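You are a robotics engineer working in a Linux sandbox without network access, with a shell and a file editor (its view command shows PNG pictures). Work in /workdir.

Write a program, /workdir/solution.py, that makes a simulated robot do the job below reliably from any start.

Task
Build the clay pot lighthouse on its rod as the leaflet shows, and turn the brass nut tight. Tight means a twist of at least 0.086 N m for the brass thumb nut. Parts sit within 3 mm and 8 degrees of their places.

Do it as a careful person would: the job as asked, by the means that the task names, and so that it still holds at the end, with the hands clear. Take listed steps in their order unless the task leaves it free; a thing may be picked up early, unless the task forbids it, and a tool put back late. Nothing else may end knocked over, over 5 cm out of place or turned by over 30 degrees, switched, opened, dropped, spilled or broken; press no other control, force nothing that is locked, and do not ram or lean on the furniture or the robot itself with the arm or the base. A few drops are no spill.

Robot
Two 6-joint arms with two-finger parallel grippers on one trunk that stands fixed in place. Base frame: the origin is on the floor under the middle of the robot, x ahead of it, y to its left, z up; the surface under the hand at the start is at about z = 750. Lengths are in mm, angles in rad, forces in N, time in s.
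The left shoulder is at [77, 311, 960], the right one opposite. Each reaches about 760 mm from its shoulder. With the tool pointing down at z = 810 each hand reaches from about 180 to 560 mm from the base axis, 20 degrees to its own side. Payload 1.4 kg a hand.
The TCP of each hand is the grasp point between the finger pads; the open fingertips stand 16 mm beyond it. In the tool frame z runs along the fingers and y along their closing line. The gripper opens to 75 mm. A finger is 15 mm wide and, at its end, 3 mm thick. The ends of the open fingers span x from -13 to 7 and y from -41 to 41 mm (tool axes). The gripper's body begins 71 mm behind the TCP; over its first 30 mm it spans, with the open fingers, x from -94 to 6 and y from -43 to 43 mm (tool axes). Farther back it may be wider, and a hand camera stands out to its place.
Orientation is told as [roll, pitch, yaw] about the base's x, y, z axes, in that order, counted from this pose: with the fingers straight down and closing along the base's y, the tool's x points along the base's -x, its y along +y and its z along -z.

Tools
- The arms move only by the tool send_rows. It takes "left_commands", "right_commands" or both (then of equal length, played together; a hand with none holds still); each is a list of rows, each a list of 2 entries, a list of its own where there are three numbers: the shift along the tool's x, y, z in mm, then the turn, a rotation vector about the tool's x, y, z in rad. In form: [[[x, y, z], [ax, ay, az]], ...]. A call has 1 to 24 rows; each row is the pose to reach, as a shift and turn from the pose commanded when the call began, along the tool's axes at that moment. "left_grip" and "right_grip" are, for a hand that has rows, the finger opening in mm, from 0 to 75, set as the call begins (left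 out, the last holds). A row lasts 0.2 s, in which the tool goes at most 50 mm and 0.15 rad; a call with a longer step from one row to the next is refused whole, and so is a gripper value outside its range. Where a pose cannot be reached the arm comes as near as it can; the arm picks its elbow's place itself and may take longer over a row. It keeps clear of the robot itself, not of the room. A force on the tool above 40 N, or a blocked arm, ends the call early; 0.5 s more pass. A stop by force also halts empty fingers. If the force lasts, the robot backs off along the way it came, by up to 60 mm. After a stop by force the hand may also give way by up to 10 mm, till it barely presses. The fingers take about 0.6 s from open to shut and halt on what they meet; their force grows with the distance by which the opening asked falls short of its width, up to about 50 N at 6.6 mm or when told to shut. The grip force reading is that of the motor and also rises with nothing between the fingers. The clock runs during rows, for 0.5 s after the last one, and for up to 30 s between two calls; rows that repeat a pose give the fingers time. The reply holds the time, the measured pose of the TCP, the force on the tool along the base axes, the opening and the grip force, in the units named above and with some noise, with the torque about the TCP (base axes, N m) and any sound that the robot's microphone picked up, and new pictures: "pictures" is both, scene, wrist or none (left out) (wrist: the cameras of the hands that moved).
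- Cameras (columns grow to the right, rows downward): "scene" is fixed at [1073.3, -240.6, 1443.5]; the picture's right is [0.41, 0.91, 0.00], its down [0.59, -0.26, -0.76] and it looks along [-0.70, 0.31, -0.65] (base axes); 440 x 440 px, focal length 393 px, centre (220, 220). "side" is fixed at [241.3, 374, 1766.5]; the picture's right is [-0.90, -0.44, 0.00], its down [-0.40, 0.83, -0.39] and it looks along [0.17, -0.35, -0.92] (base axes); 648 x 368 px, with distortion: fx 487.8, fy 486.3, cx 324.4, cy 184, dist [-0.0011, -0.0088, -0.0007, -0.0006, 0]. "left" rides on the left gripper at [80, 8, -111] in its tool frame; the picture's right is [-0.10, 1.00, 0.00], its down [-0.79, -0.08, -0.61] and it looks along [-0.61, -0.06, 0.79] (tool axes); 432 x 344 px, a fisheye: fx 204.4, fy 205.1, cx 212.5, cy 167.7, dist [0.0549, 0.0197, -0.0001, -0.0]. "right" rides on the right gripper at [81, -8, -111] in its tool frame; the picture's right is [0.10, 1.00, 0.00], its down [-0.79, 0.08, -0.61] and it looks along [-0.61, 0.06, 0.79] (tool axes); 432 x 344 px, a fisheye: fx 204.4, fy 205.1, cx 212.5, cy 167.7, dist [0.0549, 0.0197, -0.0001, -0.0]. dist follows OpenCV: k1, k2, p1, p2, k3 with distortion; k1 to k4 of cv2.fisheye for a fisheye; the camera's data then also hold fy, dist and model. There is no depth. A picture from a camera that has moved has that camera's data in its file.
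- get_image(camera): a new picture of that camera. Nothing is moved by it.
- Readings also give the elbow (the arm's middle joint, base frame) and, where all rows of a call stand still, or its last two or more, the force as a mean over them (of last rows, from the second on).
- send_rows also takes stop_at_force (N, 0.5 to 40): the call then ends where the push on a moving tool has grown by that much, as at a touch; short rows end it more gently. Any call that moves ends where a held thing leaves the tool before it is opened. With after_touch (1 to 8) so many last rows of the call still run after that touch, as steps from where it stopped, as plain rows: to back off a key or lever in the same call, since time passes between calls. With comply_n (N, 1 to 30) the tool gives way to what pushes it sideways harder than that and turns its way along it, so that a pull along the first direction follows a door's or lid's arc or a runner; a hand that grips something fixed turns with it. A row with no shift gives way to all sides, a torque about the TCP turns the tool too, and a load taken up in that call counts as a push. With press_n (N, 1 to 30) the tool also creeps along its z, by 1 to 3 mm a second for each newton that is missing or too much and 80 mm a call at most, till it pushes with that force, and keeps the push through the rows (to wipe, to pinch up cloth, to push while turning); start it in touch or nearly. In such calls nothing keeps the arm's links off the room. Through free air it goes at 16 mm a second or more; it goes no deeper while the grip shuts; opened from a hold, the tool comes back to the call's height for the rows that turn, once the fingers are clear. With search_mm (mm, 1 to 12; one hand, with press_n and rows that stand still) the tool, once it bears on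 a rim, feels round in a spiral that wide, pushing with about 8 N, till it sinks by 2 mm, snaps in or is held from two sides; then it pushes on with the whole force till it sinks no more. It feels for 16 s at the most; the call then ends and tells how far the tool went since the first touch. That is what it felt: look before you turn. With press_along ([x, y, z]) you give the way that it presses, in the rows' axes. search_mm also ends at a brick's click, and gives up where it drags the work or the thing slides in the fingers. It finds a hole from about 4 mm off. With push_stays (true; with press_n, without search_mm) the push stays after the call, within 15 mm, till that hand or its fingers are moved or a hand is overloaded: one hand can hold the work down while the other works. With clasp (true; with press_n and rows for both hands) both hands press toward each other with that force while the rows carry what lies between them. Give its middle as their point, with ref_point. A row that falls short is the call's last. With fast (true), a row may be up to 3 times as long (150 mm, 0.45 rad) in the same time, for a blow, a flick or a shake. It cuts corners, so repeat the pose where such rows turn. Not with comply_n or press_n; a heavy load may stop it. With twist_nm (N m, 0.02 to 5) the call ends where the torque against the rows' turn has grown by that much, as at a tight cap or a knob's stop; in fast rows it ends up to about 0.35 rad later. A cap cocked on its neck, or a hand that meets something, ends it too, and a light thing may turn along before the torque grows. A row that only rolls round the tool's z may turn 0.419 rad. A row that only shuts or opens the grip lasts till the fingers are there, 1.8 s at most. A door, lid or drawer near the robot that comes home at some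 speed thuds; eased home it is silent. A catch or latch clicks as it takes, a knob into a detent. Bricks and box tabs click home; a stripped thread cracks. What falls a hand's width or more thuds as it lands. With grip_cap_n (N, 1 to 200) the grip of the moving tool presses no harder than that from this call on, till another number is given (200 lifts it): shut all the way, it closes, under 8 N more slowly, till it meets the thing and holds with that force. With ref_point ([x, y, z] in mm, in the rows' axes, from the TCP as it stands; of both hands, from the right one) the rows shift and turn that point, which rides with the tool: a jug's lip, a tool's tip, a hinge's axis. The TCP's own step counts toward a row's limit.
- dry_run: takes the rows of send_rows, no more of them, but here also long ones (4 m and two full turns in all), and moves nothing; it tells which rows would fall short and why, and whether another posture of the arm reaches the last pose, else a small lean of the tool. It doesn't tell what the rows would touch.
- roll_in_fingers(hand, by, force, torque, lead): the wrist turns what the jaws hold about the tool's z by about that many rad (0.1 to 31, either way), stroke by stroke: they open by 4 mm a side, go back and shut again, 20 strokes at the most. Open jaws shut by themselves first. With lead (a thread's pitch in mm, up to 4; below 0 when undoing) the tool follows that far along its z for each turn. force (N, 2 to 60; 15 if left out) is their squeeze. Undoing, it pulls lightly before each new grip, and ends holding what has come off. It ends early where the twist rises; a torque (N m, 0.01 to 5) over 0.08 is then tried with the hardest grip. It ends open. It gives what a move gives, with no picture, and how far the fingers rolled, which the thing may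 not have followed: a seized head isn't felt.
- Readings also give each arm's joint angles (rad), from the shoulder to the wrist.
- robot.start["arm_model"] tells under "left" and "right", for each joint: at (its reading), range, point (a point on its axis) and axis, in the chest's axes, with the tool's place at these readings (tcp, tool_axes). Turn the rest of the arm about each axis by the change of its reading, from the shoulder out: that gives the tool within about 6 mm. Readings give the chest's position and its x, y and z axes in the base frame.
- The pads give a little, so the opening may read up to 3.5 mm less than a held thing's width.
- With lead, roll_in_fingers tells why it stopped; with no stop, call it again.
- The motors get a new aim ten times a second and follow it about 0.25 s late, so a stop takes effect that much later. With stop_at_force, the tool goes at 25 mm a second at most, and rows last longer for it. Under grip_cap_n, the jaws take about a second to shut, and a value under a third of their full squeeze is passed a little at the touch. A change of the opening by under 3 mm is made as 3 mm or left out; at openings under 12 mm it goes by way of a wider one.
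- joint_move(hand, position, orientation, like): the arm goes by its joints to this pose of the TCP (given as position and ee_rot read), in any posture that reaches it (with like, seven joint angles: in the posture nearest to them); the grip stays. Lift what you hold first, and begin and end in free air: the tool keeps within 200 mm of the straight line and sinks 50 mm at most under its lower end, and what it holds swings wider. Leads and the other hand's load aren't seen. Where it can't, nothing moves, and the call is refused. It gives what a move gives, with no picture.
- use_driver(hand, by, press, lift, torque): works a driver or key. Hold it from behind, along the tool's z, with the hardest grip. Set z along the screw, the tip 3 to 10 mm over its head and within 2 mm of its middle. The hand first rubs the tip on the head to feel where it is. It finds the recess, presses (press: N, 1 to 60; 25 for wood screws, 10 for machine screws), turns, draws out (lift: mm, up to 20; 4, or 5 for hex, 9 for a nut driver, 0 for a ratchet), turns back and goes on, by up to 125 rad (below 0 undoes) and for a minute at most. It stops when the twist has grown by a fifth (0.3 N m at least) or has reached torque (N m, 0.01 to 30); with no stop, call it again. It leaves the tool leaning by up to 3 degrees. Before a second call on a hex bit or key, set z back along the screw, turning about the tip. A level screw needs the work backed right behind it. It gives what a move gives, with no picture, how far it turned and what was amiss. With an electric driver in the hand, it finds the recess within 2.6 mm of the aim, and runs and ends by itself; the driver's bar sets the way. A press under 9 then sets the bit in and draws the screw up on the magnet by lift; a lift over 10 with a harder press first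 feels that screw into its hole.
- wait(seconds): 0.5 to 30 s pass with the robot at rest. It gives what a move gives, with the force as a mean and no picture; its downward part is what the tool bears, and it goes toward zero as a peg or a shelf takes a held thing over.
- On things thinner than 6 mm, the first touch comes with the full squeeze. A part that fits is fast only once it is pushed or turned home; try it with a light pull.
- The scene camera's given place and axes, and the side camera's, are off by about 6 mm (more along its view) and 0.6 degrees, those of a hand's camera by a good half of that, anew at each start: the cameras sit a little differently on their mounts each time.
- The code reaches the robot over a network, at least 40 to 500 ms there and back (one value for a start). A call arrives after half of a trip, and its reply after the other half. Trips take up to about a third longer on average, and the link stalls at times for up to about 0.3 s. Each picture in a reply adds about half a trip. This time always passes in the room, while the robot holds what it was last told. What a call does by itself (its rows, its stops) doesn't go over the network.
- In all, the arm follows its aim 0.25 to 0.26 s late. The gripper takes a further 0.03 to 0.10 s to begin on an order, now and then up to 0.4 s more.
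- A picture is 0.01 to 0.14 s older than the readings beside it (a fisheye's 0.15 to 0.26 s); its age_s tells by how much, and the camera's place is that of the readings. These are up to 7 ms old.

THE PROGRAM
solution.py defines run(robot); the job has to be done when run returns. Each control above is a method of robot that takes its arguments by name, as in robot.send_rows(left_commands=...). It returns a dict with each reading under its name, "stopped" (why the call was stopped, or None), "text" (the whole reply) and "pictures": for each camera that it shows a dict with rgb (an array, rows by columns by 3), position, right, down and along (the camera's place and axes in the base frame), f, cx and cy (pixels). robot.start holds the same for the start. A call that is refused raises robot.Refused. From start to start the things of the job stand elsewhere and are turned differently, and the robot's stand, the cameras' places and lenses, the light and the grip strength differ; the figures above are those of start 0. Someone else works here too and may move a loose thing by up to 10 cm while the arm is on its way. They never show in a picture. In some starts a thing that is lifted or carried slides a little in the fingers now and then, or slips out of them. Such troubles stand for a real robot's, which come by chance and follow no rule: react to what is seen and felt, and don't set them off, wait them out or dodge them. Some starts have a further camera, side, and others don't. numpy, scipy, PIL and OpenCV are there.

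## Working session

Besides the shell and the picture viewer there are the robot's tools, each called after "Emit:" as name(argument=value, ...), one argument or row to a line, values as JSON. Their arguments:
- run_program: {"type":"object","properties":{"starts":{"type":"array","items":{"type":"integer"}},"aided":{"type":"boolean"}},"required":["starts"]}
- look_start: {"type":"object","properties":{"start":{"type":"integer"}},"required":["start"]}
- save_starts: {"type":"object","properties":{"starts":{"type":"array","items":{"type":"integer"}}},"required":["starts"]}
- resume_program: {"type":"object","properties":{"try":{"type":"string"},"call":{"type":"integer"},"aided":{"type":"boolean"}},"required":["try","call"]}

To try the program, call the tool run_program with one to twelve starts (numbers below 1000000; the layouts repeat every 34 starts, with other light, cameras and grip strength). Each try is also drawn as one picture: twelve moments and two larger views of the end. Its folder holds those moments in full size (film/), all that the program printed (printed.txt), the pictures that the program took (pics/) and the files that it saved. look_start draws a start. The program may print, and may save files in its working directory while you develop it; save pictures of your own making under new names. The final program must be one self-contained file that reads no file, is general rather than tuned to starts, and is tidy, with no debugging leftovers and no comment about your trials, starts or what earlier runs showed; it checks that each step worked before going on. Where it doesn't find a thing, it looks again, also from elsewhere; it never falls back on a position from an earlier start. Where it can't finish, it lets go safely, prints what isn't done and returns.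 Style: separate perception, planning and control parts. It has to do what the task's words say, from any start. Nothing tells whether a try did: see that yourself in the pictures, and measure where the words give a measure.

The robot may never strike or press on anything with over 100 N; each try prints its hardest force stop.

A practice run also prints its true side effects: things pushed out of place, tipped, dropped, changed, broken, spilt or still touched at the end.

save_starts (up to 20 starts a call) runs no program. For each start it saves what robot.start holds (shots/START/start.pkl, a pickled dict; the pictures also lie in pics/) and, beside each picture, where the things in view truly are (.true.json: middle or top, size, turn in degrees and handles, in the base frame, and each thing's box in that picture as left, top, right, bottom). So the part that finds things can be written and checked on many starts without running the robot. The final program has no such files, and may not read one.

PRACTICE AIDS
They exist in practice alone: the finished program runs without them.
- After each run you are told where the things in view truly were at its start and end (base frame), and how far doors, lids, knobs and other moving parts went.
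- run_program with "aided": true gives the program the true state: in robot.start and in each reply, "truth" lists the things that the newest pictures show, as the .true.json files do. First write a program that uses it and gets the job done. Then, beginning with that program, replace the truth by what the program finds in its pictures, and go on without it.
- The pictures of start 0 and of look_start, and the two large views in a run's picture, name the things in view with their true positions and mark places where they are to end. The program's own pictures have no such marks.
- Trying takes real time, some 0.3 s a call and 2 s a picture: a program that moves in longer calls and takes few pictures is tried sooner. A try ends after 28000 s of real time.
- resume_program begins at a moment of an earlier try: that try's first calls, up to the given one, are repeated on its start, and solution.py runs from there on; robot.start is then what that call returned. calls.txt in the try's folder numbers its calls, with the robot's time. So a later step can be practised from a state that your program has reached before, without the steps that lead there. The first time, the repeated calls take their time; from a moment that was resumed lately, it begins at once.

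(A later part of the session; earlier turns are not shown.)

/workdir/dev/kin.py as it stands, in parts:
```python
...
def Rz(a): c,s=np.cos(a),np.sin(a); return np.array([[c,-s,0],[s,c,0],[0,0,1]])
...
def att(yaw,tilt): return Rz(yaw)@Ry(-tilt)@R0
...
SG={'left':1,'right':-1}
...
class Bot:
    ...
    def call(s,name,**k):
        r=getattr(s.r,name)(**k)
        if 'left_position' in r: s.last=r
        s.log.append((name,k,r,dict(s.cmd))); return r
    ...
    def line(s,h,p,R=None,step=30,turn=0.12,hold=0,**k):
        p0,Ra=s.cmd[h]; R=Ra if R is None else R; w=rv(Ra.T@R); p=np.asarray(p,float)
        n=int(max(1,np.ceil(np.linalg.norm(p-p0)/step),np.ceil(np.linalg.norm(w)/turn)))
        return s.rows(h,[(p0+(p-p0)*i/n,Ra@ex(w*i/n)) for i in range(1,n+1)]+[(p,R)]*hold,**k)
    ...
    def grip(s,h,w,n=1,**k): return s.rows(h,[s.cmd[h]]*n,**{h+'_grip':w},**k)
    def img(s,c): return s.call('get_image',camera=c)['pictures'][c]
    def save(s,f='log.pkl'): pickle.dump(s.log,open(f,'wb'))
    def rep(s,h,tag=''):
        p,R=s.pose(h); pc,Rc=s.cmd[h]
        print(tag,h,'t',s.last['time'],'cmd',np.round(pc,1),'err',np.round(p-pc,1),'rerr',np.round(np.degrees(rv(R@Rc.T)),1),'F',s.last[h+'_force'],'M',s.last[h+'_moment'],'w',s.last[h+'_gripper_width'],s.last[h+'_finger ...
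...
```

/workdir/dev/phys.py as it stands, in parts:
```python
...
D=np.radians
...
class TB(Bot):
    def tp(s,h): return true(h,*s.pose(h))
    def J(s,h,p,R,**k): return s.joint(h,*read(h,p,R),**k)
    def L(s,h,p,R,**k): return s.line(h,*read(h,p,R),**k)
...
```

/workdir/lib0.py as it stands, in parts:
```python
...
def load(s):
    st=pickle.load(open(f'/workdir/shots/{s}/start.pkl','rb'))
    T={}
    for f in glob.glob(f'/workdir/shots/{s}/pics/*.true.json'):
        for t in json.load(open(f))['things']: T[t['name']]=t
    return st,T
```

```bash
cd /workdir; cat solution.py; cat lib0.py; cat dev/fake.py; python -c "
from lib0 import *
s,T=load(0)
import json
for k,v in T.items(): print(json.dumps(v))
print(s.keys())
print(s['text'])
"; tail -60 runs/010_start10/printed.txt
```

```text
import sys; sys.path.insert(0,'/workdir/dev')
from phys import *
np.set_printoptions(precision=1,suppress=True,linewidth=200)
def run(robot):
    b=TB(robot); h='right'
    b.joint('left',[250,420,1080],att(0,D(20)))
    def S(p,R,tol=0.7,n=6,**k):
        b.L(h,p,R,**k)
        for i in range(n):
            e=p-b.tp(h)[0]
            if np.linalg.norm(e*[1,1,.4])<tol: break
            b.line(h,b.cmd[h][0]+0.6*e)
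    def extra(r): return [l for l in r['text'].split('\n') if not l.startswith(('left_','right_','chest','time'))]
    rod=np.array([492.8,-25.1,972.]); Rr=att(D(32),D(40))
    def pick(c,R,w):
        b.J(h,c+[0,0,120],R,right_grip=50); S(c+[0,0,30],R); S(c,R,step=10); b.grip(h,0,1,grip_cap_n=w); b.rep(h,'grip'); b.L(h,c+[0,0,100],R,pictures='wrist')
        b.L(h,rod+[-60,-80,60],Rr); b.rep(h,'lifted')
    pick(np.array([452.7,-159.8,759+36.]),att(D(20),D(40)),15)
    S(rod+[0,0,45],Rr,pictures='wrist'); b.img('scene'); b.call('wait',seconds=.5); print(b.tp(h)[0],b.T('long spacer'))
    off=np.array(b.T('long spacer')[0])-b.tp(h)[0]; print('off',off)
    side=np.array([-np.sin(D(32)),np.cos(D(32)),0]); fw=np.array([side[1],-side[0],0])
    for o in [0*side,side,-side,2*side,-2*side,3*side,-3*side,2*fw,-2*fw,4*fw,-4*fw]:
        p=rod+[0,0,20.5]-off+o
        S(p+[0,0,12],Rr); S(p+[0,0,4],Rr,tol=.5,step=3); a=b.tp(h)[0]-p
        b.line(h,b.cmd[h][0]-[0,0,14],step=2); print('o',o,'before',a,'after',b.tp(h)[0]-p,b.T('long spacer'),b.T('lighthouse base'),b.last['right_force'])
    S(rod+[0,0,50],Rr)
    c=np.array([452.7,-159.8,759+37.]); R=att(D(20),D(40)); b.L(h,c+[0,0,220],R); b.L(h,c+[0,0,20],R); S(c,R,step=5); b.grip(h,50); b.L(h,c+[0,0,100],R)
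    pick(np.array([371.2,-303.9,759+18.]),att(D(0),D(40)),15)
    S(rod+[0,0,35],Rr,pictures='wrist'); b.img('scene'); b.call('wait',seconds=.5); N='brass thumb nut'; print(b.tp(h)[0],b.T(N))
    off=np.array(b.T(N)[0])-b.tp(h)[0]; print('off',off)
    p=rod+[0,0,9]-off; S(p+[0,0,4],Rr,tol=.5,step=3)
    for i in range(4):
        r=b.line(h,b.cmd[h][0]-[0,0,4],step=2); print('down',b.tp(h)[0]-p,b.T(N),b.T('lighthouse base'),r['right_force'],extra(r))
    p[2]=b.tp(h)[0][2]-4
    def orbit(y0,y1,pp):
        n=int(abs(y1-y0)/4); return b.rows(h,[read(h,rod*[1,1,0]+[0,0,pp[2]]+Rz(D(y-32))@((pp-rod)*[1,1,0]),att(D(y),D(40))) for y in np.linspace(y0,y1,n+1)[1:]])
    r=orbit(32,-8,p); print('turn',b.tp(h)[0]-p,b.T(N),b.T('lighthouse base'),r['right_force'],r['right_moment'],extra(r))
    for i in range(8):
        r=b.grip(h,36); print('open',b.T(N),extra(r)); orbit(-8,72,p+[0,0,3]); b.grip(h,0); r=orbit(72,-8,p)
        print('turn',b.tp(h)[0]-p,b.T(N),b.T('lighthouse base'),r['right_force'],r['right_moment'],extra(r))
        p[2]=b.T(N)[0][2]-off[2]-2
    b.grip(h,40); b.line(h,b.cmd[h][0]+[0,0,40],pictures='both')
    b.save()
import pickle, json, glob, numpy as np
NAMES=['lighthouse base','large pot','long spacer','medium pot','short spacer','small pot','railed gallery','lantern','lantern roof','brass thumb nut']
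def load(s):
    st=pickle.load(open(f'/workdir/shots/{s}/start.pkl','rb'))
    T={}
    for f in glob.glob(f'/workdir/shots/{s}/pics/*.true.json'):
        for t in json.load(open(f))['things']: T[t['name']]=t
    return st,T
import sys,pickle,runpy; sys.path.insert(0,'/workdir/dev')
from kin import *
class Fake:
    def __init__(s,st): s.start=st; s.r=dict(st); s.c={h:pose_of(st,h) for h in SG}
    def send_rows(s,**k):
        for h in SG:
            if h+'_commands' in k:
                d,w=k[h+'_commands'][-1]; p,R=s.c[h]; s.c[h]=(p+R@d,R@ex(w))
                s.r[h+'_position']=list(s.c[h][0]); s.r[h+'_ee_rot']=list(euler_of(s.c[h][1]))
        return dict(s.r)
    def get_image(s,camera): return {'pictures':s.start['pictures'],'truth':s.start['truth']}
    def wait(s,**k): return dict(s.r)
    roll_in_fingers=wait
st=pickle.load(open('/workdir/runs/006_start10/log.pkl','rb'))[0][2]
import os; os.chdir('/tmp')
runpy.run_path('/workdir/solution.py')['run'](Fake(st))
{"name": "lighthouse base", "centre": [514.0, 94.0, 866.0], "size": [120.0, 120.0, 213.0], "yaw": -32.0, "tilt": 0, "foot_top_z": [759.0, 972.0], "box": [35, 175, 104, 277]}
{"name": "large pot", "centre": [589.0, 361.0, 789.0], "size": [71.0, 71.0, 60.0], "yaw": 76.0, "tilt": 0, "foot_top_z": [759.0, 819.0], "box": [168, 193, 190, 225]}
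{"name": "long spacer", "centre": [634.0, 123.0, 779.0], "size": [19.0, 19.0, 41.0], "yaw": 124.0, "tilt": 0, "foot_top_z": [759.0, 800.0], "box": [97, 213, 108, 227]}
{"name": "medium pot", "centre": [547.0, -175.0, 784.0], "size": [59.0, 59.0, 50.0], "yaw": 99.0, "tilt": 0, "foot_top_z": [759.0, 809.0], "box": [9, 194, 30, 217]}
{"name": "short spacer", "centre": [407.0, 58.0, 775.0], "size": [19.0, 19.0, 32.0], "yaw": 25.0, "tilt": 0, "foot_top_z": [759.0, 790.0], "box": [35, 160, 48, 174]}
{"name": "small pot", "centre": [451.0, 334.0, 779.0], "size": [47.0, 47.0, 40.0], "yaw": -132.0, "tilt": 0, "foot_top_z": [759.0, 799.0], "box": [140, 156, 157, 180]}
{"name": "railed gallery", "centre": [411.0, -284.0, 767.0], "size": [52.0, 52.0, 16.0], "yaw": -71.0, "tilt": 0, "foot_top_z": [759.0, 775.0], "box": [-32, 169, -17, 184]}
{"name": "lantern", "centre": [488.0, 270.0, 772.0], "size": [26.0, 26.0, 26.0], "yaw": 125.0, "tilt": 0, "foot_top_z": [759.0, 785.0], "box": [122, 175, 136, 190]}
{"name": "lantern roof", "centre": [485.0, -71.0, 768.0], "size": [42.0, 42.0, 18.0], "yaw": -19.0, "tilt": 0, "foot_top_z": [759.0, 777.0], "box": [23, 182, 36, 193]}
{"name": "brass thumb nut", "centre": [434.0, 223.0, 768.0], "size": [23.0, 23.0, 18.0], "yaw": 143.0, "tilt": 0, "foot_top_z": [759.0, 777.0], "box": [97, 161, 108, 171]}
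{"name": "green project board", "centre": [465.0, 40.0, 754.0], "size": [700.0, 340.0, 9.0], "yaw": -90.0, "tilt": 0, "foot_top_z": [750.0, 759.0], "box": [-42, 92, 190, 229]}
{"name": "statice sprig", "centre": [591.0, 499.0, 793.0], "size": [22.0, 16.0, 29.0], "yaw": 180.0, "tilt": 0, "foot_top_z": [779.0, 807.0]}
{"name": "small cotton boll", "centre": [587.0, 509.0, 788.0], "size": [24.0, 14.0, 19.0], "yaw": 180.0, "tilt": 0, "foot_top_z": [779.0, 798.0]}
{"name": "bunny tail", "centre": [604.0, 523.0, 799.0], "size": [12.0, 14.0, 40.0], "yaw": 180.0, "tilt": 0, "foot_top_z": [779.0, 818.0]}
{"name": "seed head", "centre": [606.0, 496.0, 794.0], "size": [14.0, 18.0, 31.0], "yaw": 180.0, "tilt": 0, "foot_top_z": [779.0, 809.0]}
{"name": "cotton boll", "centre": [598.0, 537.0, 791.0], "size": [18.0, 26.0, 25.0], "yaw": 180.0, "tilt": 0, "foot_top_z": [779.0, 803.0], "box": [239, 204, 250, 213]}
dict_keys(['stopped', 'text', 'time', 'left_position', 'left_ee_rot', 'left_force', 'left_moment', 'left_gripper_width', 'left_finger_force', 'left_joint angles', 'left_elbow', 'right_position', 'right_ee_rot', 'right_force', 'right_moment', 'right_gripper_width', 'right_finger_force', 'right_joint angles', 'right_elbow', 'chest position', 'chest axes', 'pictures', 'arm_model'])
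time: 0.0
left_position: [264.2, 465.9, 984.0]
left_ee_rot: [0.023, -0.003, 0.007]
left_force: [-0.5, 0.8, 0.1]
left_moment: [0.01, 0.01, 0.0]
left_gripper_width: 75.0
left_finger_force: 0.0
left_joint angles: [-0.581, 0.086, 0.0, 1.721, 1.321, 1.588, -0.574]
left_elbow: [95.8, 323.0, 1223.2]
right_position: [304.9, -136.2, 981.8]
right_ee_rot: [0.009, -0.002, 0.0]
right_force: [-0.3, 0.6, 0.2]
right_moment: [0.02, 0.01, -0.02]
right_gripper_width: 75.0
right_finger_force: 0.1
right_joint angles: [0.513, 0.223, 0.0, 1.569, 1.344, 1.564, 0.513]
right_elbow: [128.1, -261.9, 1217.0]
chest position: [-0.0, -0.2, 959.9]
chest axes: [[1.0, -0.0004, 0.0], [0.0004, 1.0, 0.0], [0.0, 0.0, 1.0]]
lifted right t 15.8 cmd [ 435.5 -109.2 1025.9] err [ 0.8 -3.1 -0.4] rerr [ 0.1  0.1 -0.3] F [-1.5, -0.6, -1.3] M [-0.02, -0.06, 0.01] w 18.0 15.3
[ 492.6  -25.4 1018.5] ([495.0, -25.0, 1002.0], 106.0, 0, [982.0, 1022.0])
off [  2.4   0.4 -16.5]
o [-0.  0.  0.] before [-0.4 -0.5  4.1] after [ 0.7 -0.  -6.8] ([492.0, -25.0, 986.0], 106.0, 0, [965.0, 1006.0]) ([493.0, -25.0, 866.0], -172.0, 0, [759.0, 972.0]) [1.1, -0.5, 0.6]
o [-0.5  0.8  0. ] before [ 0.2 -0.5  2.7] after [  0.9  -0.6 -12.3] ([492.0, -25.0, 980.0], 105.0, 1, [960.0, 1001.0]) ([493.0, -25.0, 866.0], -172.0, 0, [759.0, 972.0]) [0.8, 1.3, 0.5]
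o [ 0.5 -0.8 -0. ] before [-0.  -0.2  4.6] after [  0.3   1.  -11.1] ([493.0, -25.0, 982.0], 105.0, 1, [961.0, 1002.0]) ([493.0, -25.0, 866.0], -172.0, 0, [759.0, 972.0]) [1.4, 0.2, 1.0]
o [-1.1  1.7  0. ] before [0.  0.1 4.7] after [ 3.7  1.  -1.5] ([495.0, -22.0, 992.0], 105.0, 0, [971.0, 1012.0]) ([494.0, -24.0, 866.0], -172.0, 1, [759.0, 974.0]) [1.1, -0.8, 2.2]
o [ 1.1 -1.7 -0. ] before [0.3 0.1 4.9] after [  0.3   1.9 -12. ] ([493.0, -25.0, 981.0], 106.0, 2, [960.0, 1002.0]) ([493.0, -25.0, 866.0], -172.0, 0, [759.0, 972.0]) [0.3, 0.0, 1.1]
o [-1.6  2.5  0. ] before [ 0.1 -0.1  4.5] after [ 2.3  1.9 -0.1] ([493.0, -21.0, 993.0], 106.0, 0, [972.0, 1013.0]) ([493.0, -25.0, 866.0], -172.0, 0, [759.0, 972.0]) [0.8, -0.5, 3.1]
o [ 1.6 -2.5 -0. ] before [-0.   0.3  4.5] after [ 0.5  1.2 -8.4] ([493.0, -26.0, 984.0], 106.0, 1, [964.0, 1005.0]) ([493.0, -25.0, 866.0], -172.0, 0, [759.0, 972.0]) [0.7, 0.8, 1.5]
o [1.7 1.1 0. ] before [ 0.2 -0.3  2.8] after [  0.2   0.  -13. ] ([493.0, -24.0, 979.0], 106.0, 2, [959.0, 1000.0]) ([493.0, -25.0, 866.0], -172.0, 0, [759.0, 972.0]) [0.0, -0.3, -0.7]
o [-1.7 -1.1 -0. ] before [ 0.1 -0.5  3.6] after [ 2.9 -0.1 -8.3] ([492.0, -25.0, 984.0], 106.0, 1, [964.0, 1005.0]) ([493.0, -25.0, 866.0], -172.0, 0, [759.0, 973.0]) [2.2, 1.0, 1.4]
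o [3.4 2.1 0. ] before [0.5 0.2 4.2] after [ 1.6  1.7 -1.2] ([496.0, -22.0, 992.0], 107.0, 5, [970.0, 1013.0]) ([493.0, -25.0, 866.0], -172.0, 0, [759.0, 973.0]) [0.9, 0.3, 3.6]
o [-3.4 -2.1 -0. ] before [ 0.4 -0.2  4.5] after [3.2 0.9 1.2] ([490.0, -26.0, 994.0], 107.0, 5, [973.0, 1016.0]) ([495.0, -24.0, 867.0], -172.0, 1, [759.0, 975.0]) [0.8, 0.7, 2.9]
grip right t 145.2 cmd [ 370.7 -302.6  770.5] err [-0.8  0.6 -0.1] rerr [ 0.1  0.1 -0.1] F [-0.5, 0.0, -0.2] M [0.01, 0.03, -0.01] w 22.2 11.8
lifted right t 149.0 cmd [ 435.5 -109.2 1025.9] err [-1.9 -3.  -4. ] rerr [-0.   0.3 -0.3] F [-1.4, -0.4, -1.1] M [-0.01, -0.05, 0.0] w 21.9 11.2
[ 492.9  -24.7 1007.2] ([496.0, -23.0, 995.0], 2.0, 1, [986.0, 1005.0])
off [  3.1   1.7 -12.2]
down [-0.4 -0.   2.3] ([492.0, -25.0, 984.0], 2.0, 1, [974.0, 993.0]) ([493.0, -25.0, 866.0], -172.0, 0, [759.0, 972.0]) [-0.3, 0.4, -0.6] ["right joints allow a turn about the tool's z of: [1.92, -2.094]"]
down [ 0.2  0.3 -2.3] ([492.0, -25.0, 979.0], 2.0, 0, [970.0, 988.0]) ([493.0, -25.0, 866.0], -172.0, 0, [759.0, 973.0]) [-0.1, 0.1, 0.4] ["right joints allow a turn about the tool's z of: [1.92, -2.094]"]
down [ 1.8  0.8 -2.4] ([494.0, -24.0, 979.0], 2.0, 0, [970.0, 988.0]) ([494.0, -24.0, 866.0], -172.0, 0, [759.0, 973.0]) [0.5, 0.8, 2.2] ["right joints allow a turn about the tool's z of: [1.92, -2.094]"]
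down [ 2.9  0.6 -2.8] ([495.0, -23.0, 979.0], 2.0, 1, [970.0, 988.0]) ([494.0, -24.0, 866.0], -172.0, 1, [759.0, 974.0]) [-0.5, -0.9, 3.8] ["right joints allow a turn about the tool's z of: [1.92, -2.094]"]
turn [1.9 1.9 4.6] ([495.0, -25.0, 979.0], -38.0, 0, [970.0, 988.0]) ([495.0, -25.0, 866.0], -177.0, 0, [759.0, 972.0]) [1.6, 1.8, 2.0] [-0.04, 0.02, 0.04] ["right joints allow a turn about the tool's z of: [1.222, -2.793]"]
open ([495.0, -25.0, 979.0], -38.0, 0, [970.0, 988.0]) ["right joints allow a turn about the tool's z of: [1.222, -2.793]"]
turn [0.2 1.6 2.6] ([493.0, -26.0, 978.0], -117.0, 0, [969.0, 987.0]) ([493.0, -26.0, 866.0], 178.0, 0, [759.0, 972.0]) [0.4, -0.5, -0.4] [0.0, -0.04, 0.05] ["right joints allow a turn about the tool's z of: [1.222, -2.793]"]
open ([493.0, -26.0, 978.0], -117.0, 0, [969.0, 987.0]) ["right joints allow a turn about the tool's z of: [1.222, -2.793]"]
turn [1.3 2.1 4.4] ([493.0, -25.0, 978.0], 163.0, 0, [969.0, 987.0]) ([493.0, -25.0, 866.0], 177.0, 0, [759.0, 972.0]) [-0.3, -1.8, -0.5] [-0.01, -0.01, 0.03] ["right joints allow a turn about the tool's z of: [1.222, -2.793]"]
open ([493.0, -25.0, 978.0], 163.0, 0, [969.0, 987.0]) ["right joints allow a turn about the tool's z of: [1.222, -2.793]"]
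turn [0.2 1.8 2.7] ([493.0, -26.0, 978.0], 84.0, 0, [969.0, 987.0]) ([493.0, -25.0, 866.0], 173.0, 0, [759.0, 973.0]) [-0.5, -0.7, 0.9] [-0.07, 0.01, 0.02] ["right joints allow a turn about the tool's z of: [1.222, -2.793]"]
open ([493.0, -25.0, 978.0], 84.0, 0, [969.0, 987.0]) ["right joints allow a turn about the tool's z of: [1.222, -2.793]"]
turn [0.6 2.1 2.6] ([493.0, -26.0, 978.0], 4.0, 0, [969.0, 987.0]) ([493.0, -26.0, 866.0], 165.0, 0, [759.0, 972.0]) [-1.2, -2.2, 0.4] [0.01, -0.01, 0.05] ["right joints allow a turn about the tool's z of: [1.222, -2.793]"]
open ([493.0, -26.0, 978.0], 4.0, 0, [969.0, 987.0]) ["right joints allow a turn about the tool's z of: [1.222, -2.793]"]
turn [1.  0.6 3.2] ([491.0, -27.0, 978.0], -74.0, 0, [969.0, 987.0]) ([491.0, -27.0, 866.0], 159.0, 0, [759.0, 972.0]) [-1.7, -2.4, -0.2] [0.01, 0.0, 0.03] ["right joints allow a turn about the tool's z of: [1.222, -2.793]"]
open ([491.0, -27.0, 978.0], -74.0, 0, [969.0, 987.0]) ["right joints allow a turn about the tool's z of: [1.222, -2.793]"]
turn [4.3 6.6 6.2] ([490.0, -29.0, 978.0], -75.0, 1, [969.0, 987.0]) ([490.0, -28.0, 866.0], 159.0, 1, [759.0, 974.0]) [-0.1, -0.6, 0.0] [0.04, -0.03, 0.0] ["right joints allow a turn about the tool's z of: [1.222, -2.793]"]
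open ([488.0, -44.0, 981.0], -78.0, 4, [971.0, 991.0]) ["right joints allow a turn about the tool's z of: [1.222, -2.793]"]
!! right stopped in row 8 (right hand): the held thing left the tool; the commanded pose is now the measured one []
turn [6.7 5.7 7. ] ([491.0, -27.0, 978.0], -96.0, 0, [969.0, 987.0]) ([491.0, -27.0, 866.0], 157.0, 0, [759.0, 972.0]) [0.2, 0.1, 0.3] [0.0, 0.01, 0.0] ["right joints allow a turn about the tool's z of: [2.094, -1.92]", 'stopped in row 8 (right hand): the held thing left the tool; the commanded pose is now the measured one']
open ([491.0, -27.0, 978.0], -96.0, 0, [969.0, 987.0]) ["right joints allow a turn about the tool's z of: [2.094, -1.92]"]
Traceback (most recent call last):
  File "solution.py", line 39, in run
    r=b.grip(h,36); print('open',b.T(N),extra(r)); orbit(-8,72,p+[0,0,3]); b.grip(h,0); r=orbit(72,-8,p)
                                                   ~~~~~^^^^^^^^^^^^^^^^^
  File "solution.py", line 36, in orbit
    n=int(abs(y1-y0)/4); return b.rows(h,[read(h,rod*[1,1,0]+[0,0,pp[2]]+Rz(D(y-32))@((pp-rod)*[1,1,0]),att(D(y),D(40))) for y in np.linspace(y0,y1,n+1)[1:]])
                                ~~~~~~^^^^^^^^^^^^^^^^^^^^^^^^^^^^^^^^^^^^^^^^^^^^^^^^^^^^^^^^^^^^^^^^^^^^^^^^^^^^^^^^^^^^^^^^^^^^^^^^^^^^^^^^^^^^^^^^^^^^^^^^
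  File "/workdir/dev/kin.py", line 48, in rows
    r=s.call('send_rows',**{h+'_commands':rows},**k)
  File "/workdir/dev/kin.py", line 39, in call
    r=getattr(s.r,name)(**k)
Refused: row 1 steps farther than a row can; nothing moved
```

View /workdir/start0/pics/000_scene.png

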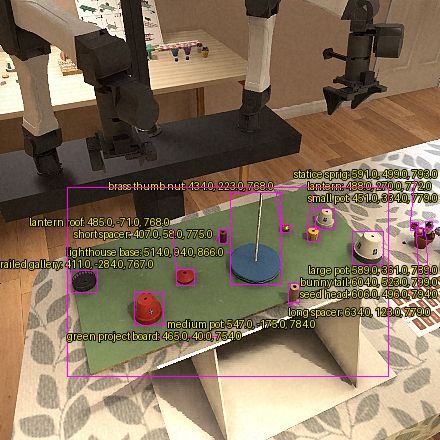

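View /workdir/start0/pics/000_side.png

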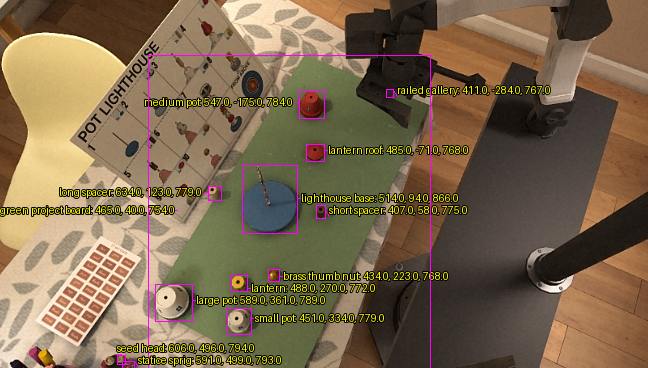

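```bash
cd /workdir; python -c "
from lib0 import *
s,T=load(10)
for k,v in T.items(): print(k,v['centre'],v['yaw'],v['tilt'],v['foot_top_z'])
print(s['left_position'],s['right_position'])
"; cat runs/010_start10/calls.txt | head -20; ls runs/010_start10 runs/010_start10/film
```

```text
lighthouse base [493.0, -25.0, 866.0] -172.0 0 [759.0, 972.0]
large pot [517.0, 330.0, 789.0] 49.0 0 [759.0, 819.0]
long spacer [453.0, -160.0, 779.0] 93.0 0 [759.0, 800.0]
medium pot [528.0, -318.0, 784.0] 60.0 0 [759.0, 809.0]
short spacer [392.0, -86.0, 775.0] 116.0 0 [759.0, 790.0]
small pot [350.0, 302.0, 779.0] -148.0 0 [759.0, 799.0]
railed gallery [437.0, -327.0, 767.0] 16.0 0 [759.0, 775.0]
lantern [438.0, 307.0, 772.0] 4.0 0 [759.0, 785.0]
lantern roof [304.0, 69.0, 768.0] -68.0 0 [759.0, 777.0]
brass thumb nut [371.0, -304.0, 768.0] -25.0 0 [759.0, 777.0]
statice sprig [591.0, 449.0, 793.0] 180.0 0 [779.0, 807.0]
bunny tail [604.0, 473.0, 799.0] 180.0 0 [779.0, 818.0]
green project board [451.0, 24.0, 754.0] -87.0 0 [750.0, 759.0]
cotton boll [598.0, 487.0, 791.0] 180.0 0 [779.0, 803.0]
straw flower [620.0, 454.0, 799.0] 180.0 0 [779.0, 820.0]
dried flower pot [612.0, 462.0, 770.0] 180.0 0 [750.0, 790.0]
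[287.7, 416.7, 980.0] [319.0, -232.4, 981.7]
1 1.3 s send_rows
2 3.1 s send_rows
3 4.5 s send_rows
4 5.3 s send_rows
5 6.1 s send_rows
6 6.9 s send_rows
7 8.2 s send_rows
8 9.0 s send_rows
9 9.8 s send_rows
10 12.8 s send_rows
11 14.2 s send_rows
12 15.8 s send_rows
13 17.3 s send_rows
14 18.1 s send_rows
15 18.9 s send_rows
16 19.0 s get_image
17 20.2 s wait
18 21.0 s send_rows
19 21.8 s send_rows
20 22.7 s send_rows
runs/010_start10:
calls.txt
film
film.png
pics
printed.txt
solution.py

runs/010_start10/film:
00_0s.png
01_18s.png
02_32s.png
03_53s.png
04_69s.png
05_85s.png
06_101s.png
07_122s.png
08_145s.png
09_185s.png
10_221s.png
11_252s.png
```

View /workdir/runs/010_start10/film.png

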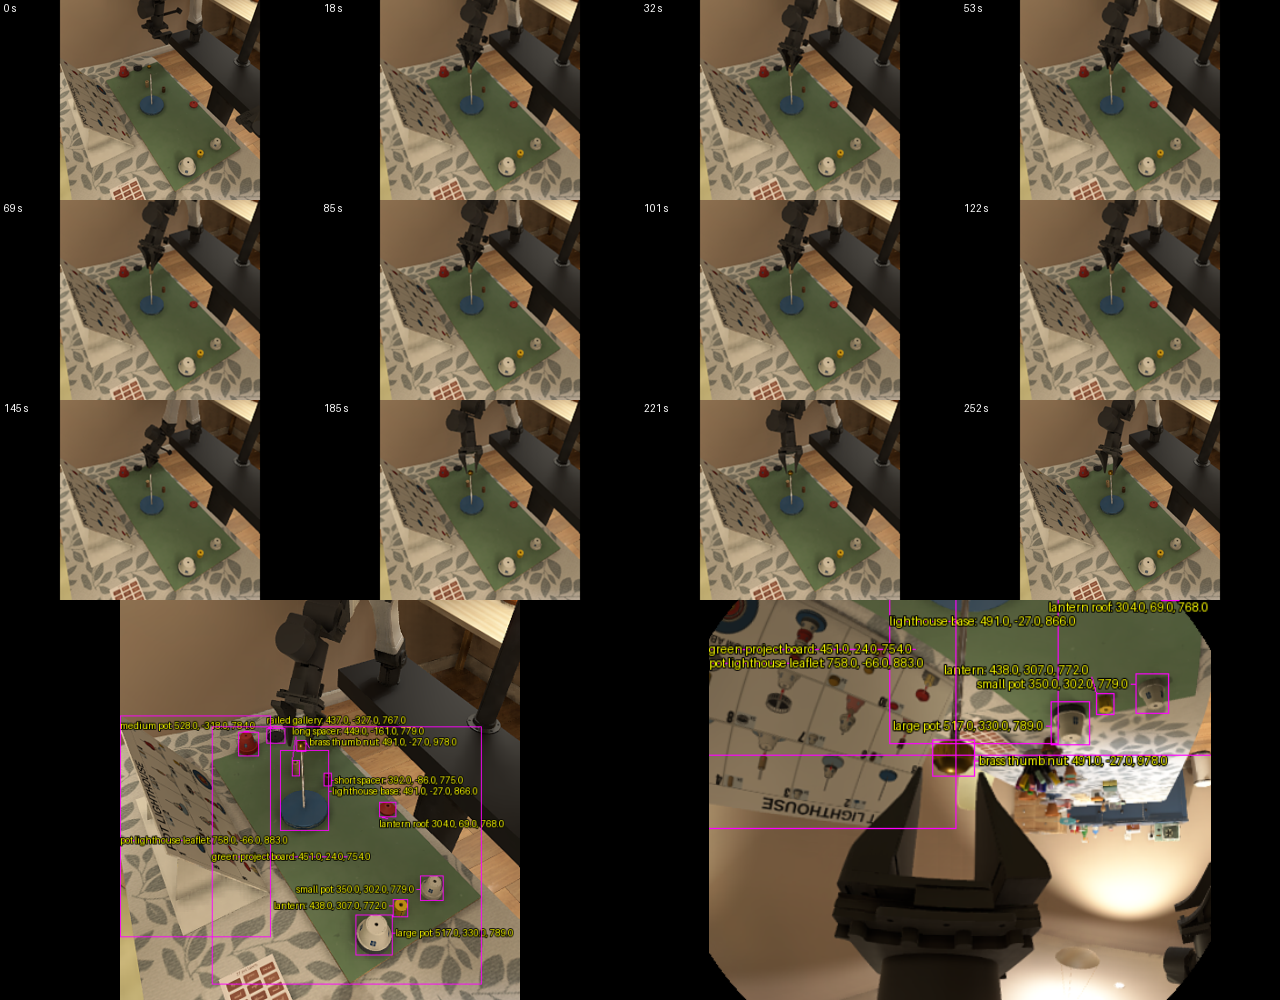

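```bash
cd /workdir; cat > solution.py <<'EOF'
import sys; sys.path.insert(0,'/workdir/dev')
from phys import *
np.set_printoptions(precision=1,suppress=True,linewidth=200)
def run(robot):
    b=TB(robot)
    try: go(b)
    finally: b.save()
def go(b):
    T0={t['name']:t for t in b.last['truth']}
    def S(h,p,R,tol=0.7,n=5,**k):
        b.L(h,p,R,**k)
        for i in range(n):
            e=p-b.tp(h)[0]
            if np.linalg.norm(e*[1,1,.4])<tol: break
            b.line(h,b.cmd[h][0]+0.6*e)
    rod=np.array([492.8,-25.1,972.]); AZ={'left':-37,'right':32}
    def obs(h):
        a=D(AZ[h]); b.J(h,rod+Rz(a)@[-120,45*SG[h],55],att(a+D(15*SG[h]),D(55)),**{h+'_grip':0})
    def park(h):
        a=D(AZ[h]); b.J(h,rod+Rz(a)@[-170,90*SG[h],70],att(a+D(25*SG[h]),D(45)))
    job=[('large pot','left',58,41,60,5),('long spacer','right',48,33,41,0),('medium pot','right',48,36,50,4),('short spacer','right',35,25,31.5,0),
         ('small pot','left',38,30,40,4),('railed gallery','right',35,18,16,0),('lantern','left',35,21,26,0),('lantern roof','left',35,18,18,0),('brass thumb nut','right',35,18,18,0)]
    for h in SG: park(h)
    for name,h,th,gz,H,inner in job:
        o='left' if h=='right' else 'right'
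        c=np.array([*T0[name]['centre'][:2],759.+gz]); az=np.arctan2(c[1]-300*SG[h],c[0]-60)
        if name=='large pot': az=D(-25)
        if name=='small pot' or name=='lantern': az=D(-20)
        if name=='railed gallery': az=D(-30)
        if name=='medium pot': az=D(-35)
        if name=='long spacer': az=D(0)
        R=att(az,D(th)); Rr=att(D(AZ[h]),D(th)); w=min(75,T0[name]['size'][0]+24)
        b.J(h,c+[0,0,130],R,**{h+'_grip':w}); b.img(h); S(h,c+[0,0,40],R,n=1); b.img(h); S(h,c,R,step=10,n=3); b.img(h)
        b.grip(h,0,1,grip_cap_n=15); b.L(h,c+[0,0,110],R); b.img(h); b.rep(h,name)
        b.J(h,rod+Rz(D(AZ[h]))@[-70,0,gz+35],Rr); obs(o)
        S(h,rod+[0,0,gz+14],Rr,n=2); b.img(h); b.img(o); b.call('wait',seconds=.5)
        off=np.array(b.T(name)[0])-b.tp(h)[0]; print('off',off,b.T(name))
        p=rod+[0,0,H/2-(H-inner if inner else 0)]-off
        for d in [(0,0),(2,0),(-2,0),(0,2),(0,-2)]:
            q=p+[*d,0]; S(h,q+[0,0,12],Rr,n=1); S(h,q+[0,0,5],Rr,tol=.5,step=3)
            if d==(0,0): b.img(h); b.img(o)
            b.line(h,b.cmd[h][0]-[0,0,16],step=2); e=b.tp(h)[0]-q; print(' try',d,e,b.T(name),b.last[h+'_force'])
            if e[2]<-5 or 'nut' in name: break
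        if 'nut' in name: b.img(h); b.img(o); break
        for i in range(14):
            z0=b.tp(h)[0][2]; tgt=b.tp(h)[0]-[0,0,18]; tgt[:2]=q[:2]; d=tgt-b.tp(h)[0]; d[:2]*=.7
            b.line(h,b.cmd[h][0]+d,step=6)
            if b.tp(h)[0][2]>z0-9: break
        print(' seated',b.tp(h)[0]-q,b.T(name),b.T('lighthouse base'),b.last[h+'_force'])
        b.line(h,b.cmd[h][0]+[0,0,7]); b.img(h)
        b.grip(h,w); b.line(h,b.cmd[h][0]+Rz(D(AZ[h]))@[-55,0,25]); b.img(h); b.img(o); b.call('wait',seconds=.5); print(' left',b.T(name),b.T('lighthouse base'),len(b.log))
        b.L(h,rod+Rz(D(AZ[h]))@[-90,0,50],Rr); park(o)
EOF
cat > /tmp/f.py <<'EOF'
EOF
timeout 100 python dev/fake.py 2>&1 | tail -5 | cut -c1-250
```

```text
                                         ~~~~^^^^^^^
  File "/workdir/dev/phys.py", line 14, in read
    x=X[h]; b=np.array([60,300*SG[h],960]); B=ex(D(x[2,3:])); qt=ik(h,B.T@(np.asarray(p)-b-x[2,:3])+b,B.T@R); assert qt is not None,p
                                                                                                                     ^^^^^^^^^^^^^^
AssertionError: [ 468.6 -380.2 1196.9]
```

```bash
cd /workdir; timeout 100 python dev/fake.py 2>&1 | tail -25 | cut -c1-200
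```

```text
large pot left t 0.0 cmd [517.8 332.2 919.3] err [0. 0. 0.] rerr [0. 0. 0.] F [-0.1, -0.7, 0.6] M [0.02, 0.0, 0.01] w 75.0 0.1
off [  24.2  355.1 -237.9] ([517.0, 330.0, 789.0], 49.0, 0, [759.0, 819.0])
Traceback (most recent call last):
  File "/workdir/dev/fake.py", line 16, in <module>
    runpy.run_path('/workdir/solution.py')['run'](Fake(st))
    ~~~~~~~~~~~~~~~~~~~~~~~~~~~~~~~~~~~~~~~~~~~~~^^^^^^^^^^
  File "/workdir/solution.py", line 6, in run
    try: go(b)
         ~~^^^
  File "/workdir/solution.py", line 40, in go
    q=p+[*d,0]; S(h,q+[0,0,12],Rr,n=1); S(h,q+[0,0,5],Rr,tol=.5,step=3)
                ~^^^^^^^^^^^^^^^^^^^^^
  File "/workdir/solution.py", line 11, in S
    b.L(h,p,R,**k)
    ~~~^^^^^^^^^^^
  File "/workdir/dev/phys.py", line 20, in L
    def L(s,h,p,R,**k): return s.line(h,*read(h,p,R),**k)
                                         ~~~~^^^^^^^
  File "/workdir/dev/phys.py", line 14, in read
    x=X[h]; b=np.array([60,300*SG[h],960]); B=ex(D(x[2,3:])); qt=ik(h,B.T@(np.asarray(p)-b-x[2,:3])+b,B.T@R); assert qt is not None,p
                                                                                                                     ^^^^^^^^^^^^^^
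AssertionError: [ 468.6 -380.2 1196.9]
```

Emit:
run_program(
  starts=[10],
  aided=true,
)

```text
start 10: the program crashed; ended at 262 s after 259 calls; force stops 0; side effects: none; picture: runs/011_start10/film.png
truly, at the start (base frame, mm): lighthouse base middle [493.0, -25.0, 866.0], turned -172.0 degrees; large pot middle [517.0, 330.0, 789.0], turned 49.0 degrees; long spacer middle [453.0, -160.0, 779.0], turned 93.0 degrees; medium pot middle [528.0, -318.0, 784.0], turned 60.0 degrees; short spacer middle [392.0, -86.0, 775.0], turned 116.0 degrees; small pot middle [350.0, 302.0, 779.0], turned -148.0 degrees; railed gallery middle [437.0, -327.0, 767.0], turned 16.0 degrees; lantern middle [438.0, 307.0, 772.0], turned 4.0 degrees; lantern roof middle [304.0, 69.0, 768.0], turned -68.0 degrees; brass thumb nut middle [371.0, -304.0, 768.0], turned -25.0 degrees; statice sprig middle [591.0, 449.0, 793.0], turned 180.0 degrees; bunny tail middle [604.0, 473.0, 799.0], turned 180.0 degrees; green project board middle [451.0, 24.0, 754.0], turned -87.0 degrees; cotton boll middle [598.0, 487.0, 791.0], turned 180.0 degrees; straw flower middle [620.0, 454.0, 799.0], turned 180.0 degrees; dried flower pot middle [612.0, 462.0, 770.0], turned 180.0 degrees
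truly, at the end (base frame, mm): lighthouse base middle [501.0, -30.0, 866.0], turned -172.0 degrees; large pot middle [501.0, -31.0, 805.0], turned 37.0 degrees; long spacer middle [500.0, -17.0, 855.0], turned 138.0 degrees; medium pot middle [501.0, -30.0, 949.0], turned 124.0 degrees; short spacer middle [648.0, 63.0, 760.0], turned 5.0 degrees; small pot middle [467.0, 68.0, 778.0], turned 75.0 degrees; railed gallery middle [437.0, -327.0, 767.0], turned 16.0 degrees; lantern middle [438.0, 307.0, 772.0], turned 4.0 degrees; lantern roof middle [304.0, 69.0, 768.0], turned -68.0 degrees; brass thumb nut middle [371.0, -304.0, 768.0], turned -25.0 degrees; green project board middle [451.0, 24.0, 754.0], turned -87.0 degrees; pot lighthouse leaflet middle [758.0, -66.0, 883.0], turned -89.0 degrees
 867.0], -172.0, 1, [759.0, 975.0]) [-0.1, -0.8, 5.6]
 left ([500.0, -29.0, 951.0], 123.0, 13, [918.0, 984.0]) ([500.0, -30.0, 866.0], -172.0, 0, [759.0, 972.0]) 173
short spacer right t 186.7 cmd [392.7 -91.2 888.4] err [-0.6  0.7 -3.5] rerr [-0.1  0.3  0.1] F [-0.3, -0.1, -1.3] M [-0.01, -0.04, 0.01] w 18.3 12.4
off [ 1.3  2.5 -8.8] ([494.0, -22.0, 1003.0], 114.0, 0, [987.0, 1018.0])
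 try (0, 0) [3.5 2.9 4.4] ([497.0, -23.0, 992.0], 113.0, 2, [976.0, 1009.0]) [-1.2, 0.5, 5.0]
 try (2, 0) [3.2 2.2 4.3] ([499.0, -24.0, 992.0], 113.0, 3, [976.0, 1009.0]) [1.1, -0.2, 4.9]
 try (-2, 0) [3.3 1.7 4.2] ([495.0, -25.0, 993.0], 112.0, 2, [976.0, 1009.0]) [-0.4, -0.2, 5.4]
 try (0, 2) [1.9 1.  5.7] ([496.0, -24.0, 994.0], 112.0, 3, [978.0, 1011.0]) [-0.6, 0.2, 5.1]
 try (0, -2) [2.  2.2 6.2] ([496.0, -26.0, 995.0], 112.0, 3, [978.0, 1011.0]) [-0.3, -0.1, 6.5]
 seated [7.8 4.4 2.4] ([500.0, -24.0, 994.0], 110.0, 12, [976.0, 1012.0]) ([501.0, -30.0, 866.0], -172.0, 0, [759.0, 972.0]) [-1.0, 0.3, 5.7]
 left ([648.0, 63.0, 760.0], 5.0, 90, [747.0, 772.0]) ([501.0, -30.0, 866.0], -172.0, 0, [759.0, 972.0]) 239
small pot left t 251.1 cmd [352.9 304.2 907.2] err [-2.5 -0.3 -2.4] rerr [-0.2  0.6  0.2] F [-0.3, -0.2, -1.3] M [0.0, -0.09, -0.04] w 35.4 9.4
!! left stopped in row 10 (left hand): the held thing left the tool; the commanded pose is now the measured one []
off [ -25.4   92.6 -234. ] ([467.0, 68.0, 778.0], 75.0, 108, [741.0, 815.0])
Traceback (most recent call last):
  File "solution.py", line 6, in run
    try: go(b)
         ~~^^^
  File "solution.py", line 40, in go
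    q=p+[*d,0]; S(h,q+[0,0,12],Rr,n=1); S(h,q+[0,0,5],Rr,tol=.5,step=3)
                ~^^^^^^^^^^^^^^^^^^^^^
  File "solution.py", line 11, in S
    b.L(h,p,R,**k)
    ~~~^^^^^^^^^^^
  File "/workdir/dev/phys.py", line 20, in L
    def L(s,h,p,R,**k): return s.line(h,*read(h,p,R),**k)
                                         ~~~~^^^^^^^
  File "/workdir/dev/phys.py", line 14, in read
    x=X[h]; b=np.array([60,300*SG[h],960]); B=ex(D(x[2,3:])); qt=ik(h,B.T@(np.asarray(p)-b-x[2,:3])+b,B.T@R); assert qt is not None,p
                                                                                                                     ^^^^^^^^^^^^^^
AssertionError: [ 518.2 -117.7 1202. ]
```

```bash
cd /workdir; head -32 runs/011_start10/printed.txt | cut -c1-220
```

```text
large pot left t 16.0 cmd [517.8 332.2 919.3] err [-4.4 -1.1 -9.2] rerr [-0.2  1.5 -0. ] F [-0.3, 0.2, -1.2] M [0.0, -0.05, 0.0] w 54.6 15.2
off [ 3.8 -1.  -9.3] ([496.0, -26.0, 1017.0], 37.0, 0, [987.0, 1048.0])
 try (0, 0) [-0.2 -1.  -6.9] ([492.0, -25.0, 941.0], 37.0, 0, [911.0, 971.0]) [1.0, 0.1, 0.4]
 seated [   9.3   -7.  -143.7] ([500.0, -31.0, 805.0], 37.0, 0, [775.0, 835.0]) ([500.0, -30.0, 866.0], -172.0, 0, [759.0, 972.0]) [-1.5, 2.0, 3.5]
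 left ([500.0, -31.0, 805.0], 37.0, 0, [775.0, 835.0]) ([500.0, -30.0, 866.0], -172.0, 0, [759.0, 972.0]) 50
long spacer right t 65.7 cmd [ 456.9 -163.9  893.2] err [-1.  -1.4 -3.2] rerr [-0.3  0.4 -0.1] F [1.3, 1.4, -1.5] M [0.03, -0.05, 0.0] w 18.3 13.2
off [  3.7   1.5 -11.4] ([496.0, -24.0, 1008.0], 125.0, 0, [988.0, 1028.0])
 try (0, 0) [ 3.4  1.8 -0.4] ([496.0, -23.0, 993.0], 125.0, 2, [972.0, 1013.0]) [0.8, 0.1, 1.5]
 try (2, 0) [ 4.2  2.1 -0.3] ([499.0, -22.0, 993.0], 125.0, 2, [972.0, 1013.0]) [-0.6, -0.3, 3.5]
 try (-2, 0) [-1.7  1.2 -8. ] ([489.0, -24.0, 984.0], 133.0, 1, [964.0, 1005.0]) [0.5, -0.6, 0.3]
 seated [  8.    5.9 -24.5] ([498.0, -17.0, 969.0], 133.0, 4, [948.0, 990.0]) ([500.0, -30.0, 866.0], -172.0, 0, [759.0, 972.0]) [0.2, 0.2, 2.3]
 left ([498.0, -18.0, 855.0], 138.0, 0, [835.0, 876.0]) ([500.0, -31.0, 866.0], -172.0, 0, [759.0, 972.0]) 104
medium pot right t 118.7 cmd [ 533.1 -321.7  896.1] err [-2.8  0.3 -6.2] rerr [-0.1  0.9  0.2] F [-0.3, -0.3, -1.7] M [0.03, -0.06, -0.01] w 44.1 11.0
off [  1.1   1.5 -10.3] ([494.0, -23.0, 1013.0], 125.0, 1, [987.0, 1038.0])
 try (0, 0) [6.  2.3 1. ] ([498.0, -23.0, 952.0], 125.0, 1, [926.0, 978.0]) [-0.5, -0.8, 1.9]
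 try (2, 0) [4.9 2.4 1.2] ([499.0, -23.0, 952.0], 125.0, 1, [926.0, 978.0]) [-0.4, 0.5, 1.4]
 try (-2, 0) [4.9 0.6 0.9] ([495.0, -24.0, 952.0], 125.0, 1, [926.0, 977.0]) [-1.9, -0.8, 2.1]
 try (0, 2) [4.8 3.3 1. ] ([498.0, -21.0, 952.0], 125.0, 1, [926.0, 978.0]) [-0.7, 0.6, 3.0]
 try (0, -2) [4.4 1.6 1. ] ([497.0, -26.0, 952.0], 125.0, 1, [926.0, 978.0]) [0.1, 0.0, 0.8]
 seated [9.8 6.9 1.5] ([504.0, -22.0, 953.0], 124.0, 5, [926.0, 980.0]) ([502.0, -29.0, 867.0], -172.0, 1, [759.0, 975.0]) [-0.1, -0.8, 5.6]
 left ([500.0, -29.0, 951.0], 123.0, 13, [918.0, 984.0]) ([500.0, -30.0, 866.0], -172.0, 0, [759.0, 972.0]) 173
short spacer right t 186.7 cmd [392.7 -91.2 888.4] err [-0.6  0.7 -3.5] rerr [-0.1  0.3  0.1] F [-0.3, -0.1, -1.3] M [-0.01, -0.04, 0.01] w 18.3 12.4
off [ 1.3  2.5 -8.8] ([494.0, -22.0, 1003.0], 114.0, 0, [987.0, 1018.0])
 try (0, 0) [3.5 2.9 4.4] ([497.0, -23.0, 992.0], 113.0, 2, [976.0, 1009.0]) [-1.2, 0.5, 5.0]
 try (2, 0) [3.2 2.2 4.3] ([499.0, -24.0, 992.0], 113.0, 3, [976.0, 1009.0]) [1.1, -0.2, 4.9]
 try (-2, 0) [3.3 1.7 4.2] ([495.0, -25.0, 993.0], 112.0, 2, [976.0, 1009.0]) [-0.4, -0.2, 5.4]
 try (0, 2) [1.9 1.  5.7] ([496.0, -24.0, 994.0], 112.0, 3, [978.0, 1011.0]) [-0.6, 0.2, 5.1]
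 try (0, -2) [2.  2.2 6.2] ([496.0, -26.0, 995.0], 112.0, 3, [978.0, 1011.0]) [-0.3, -0.1, 6.5]
 seated [7.8 4.4 2.4] ([500.0, -24.0, 994.0], 110.0, 12, [976.0, 1012.0]) ([501.0, -30.0, 866.0], -172.0, 0, [759.0, 972.0]) [-1.0, 0.3, 5.7]
 left ([648.0, 63.0, 760.0], 5.0, 90, [747.0, 772.0]) ([501.0, -30.0, 866.0], -172.0, 0, [759.0, 972.0]) 239
small pot left t 251.1 cmd [352.9 304.2 907.2] err [-2.5 -0.3 -2.4] rerr [-0.2  0.6  0.2] F [-0.3, -0.2, -1.3] M [0.0, -0.09, -0.04] w 35.4 9.4
!! left stopped in row 10 (left hand): the held thing left the tool; the commanded pose is now the measured one []
```

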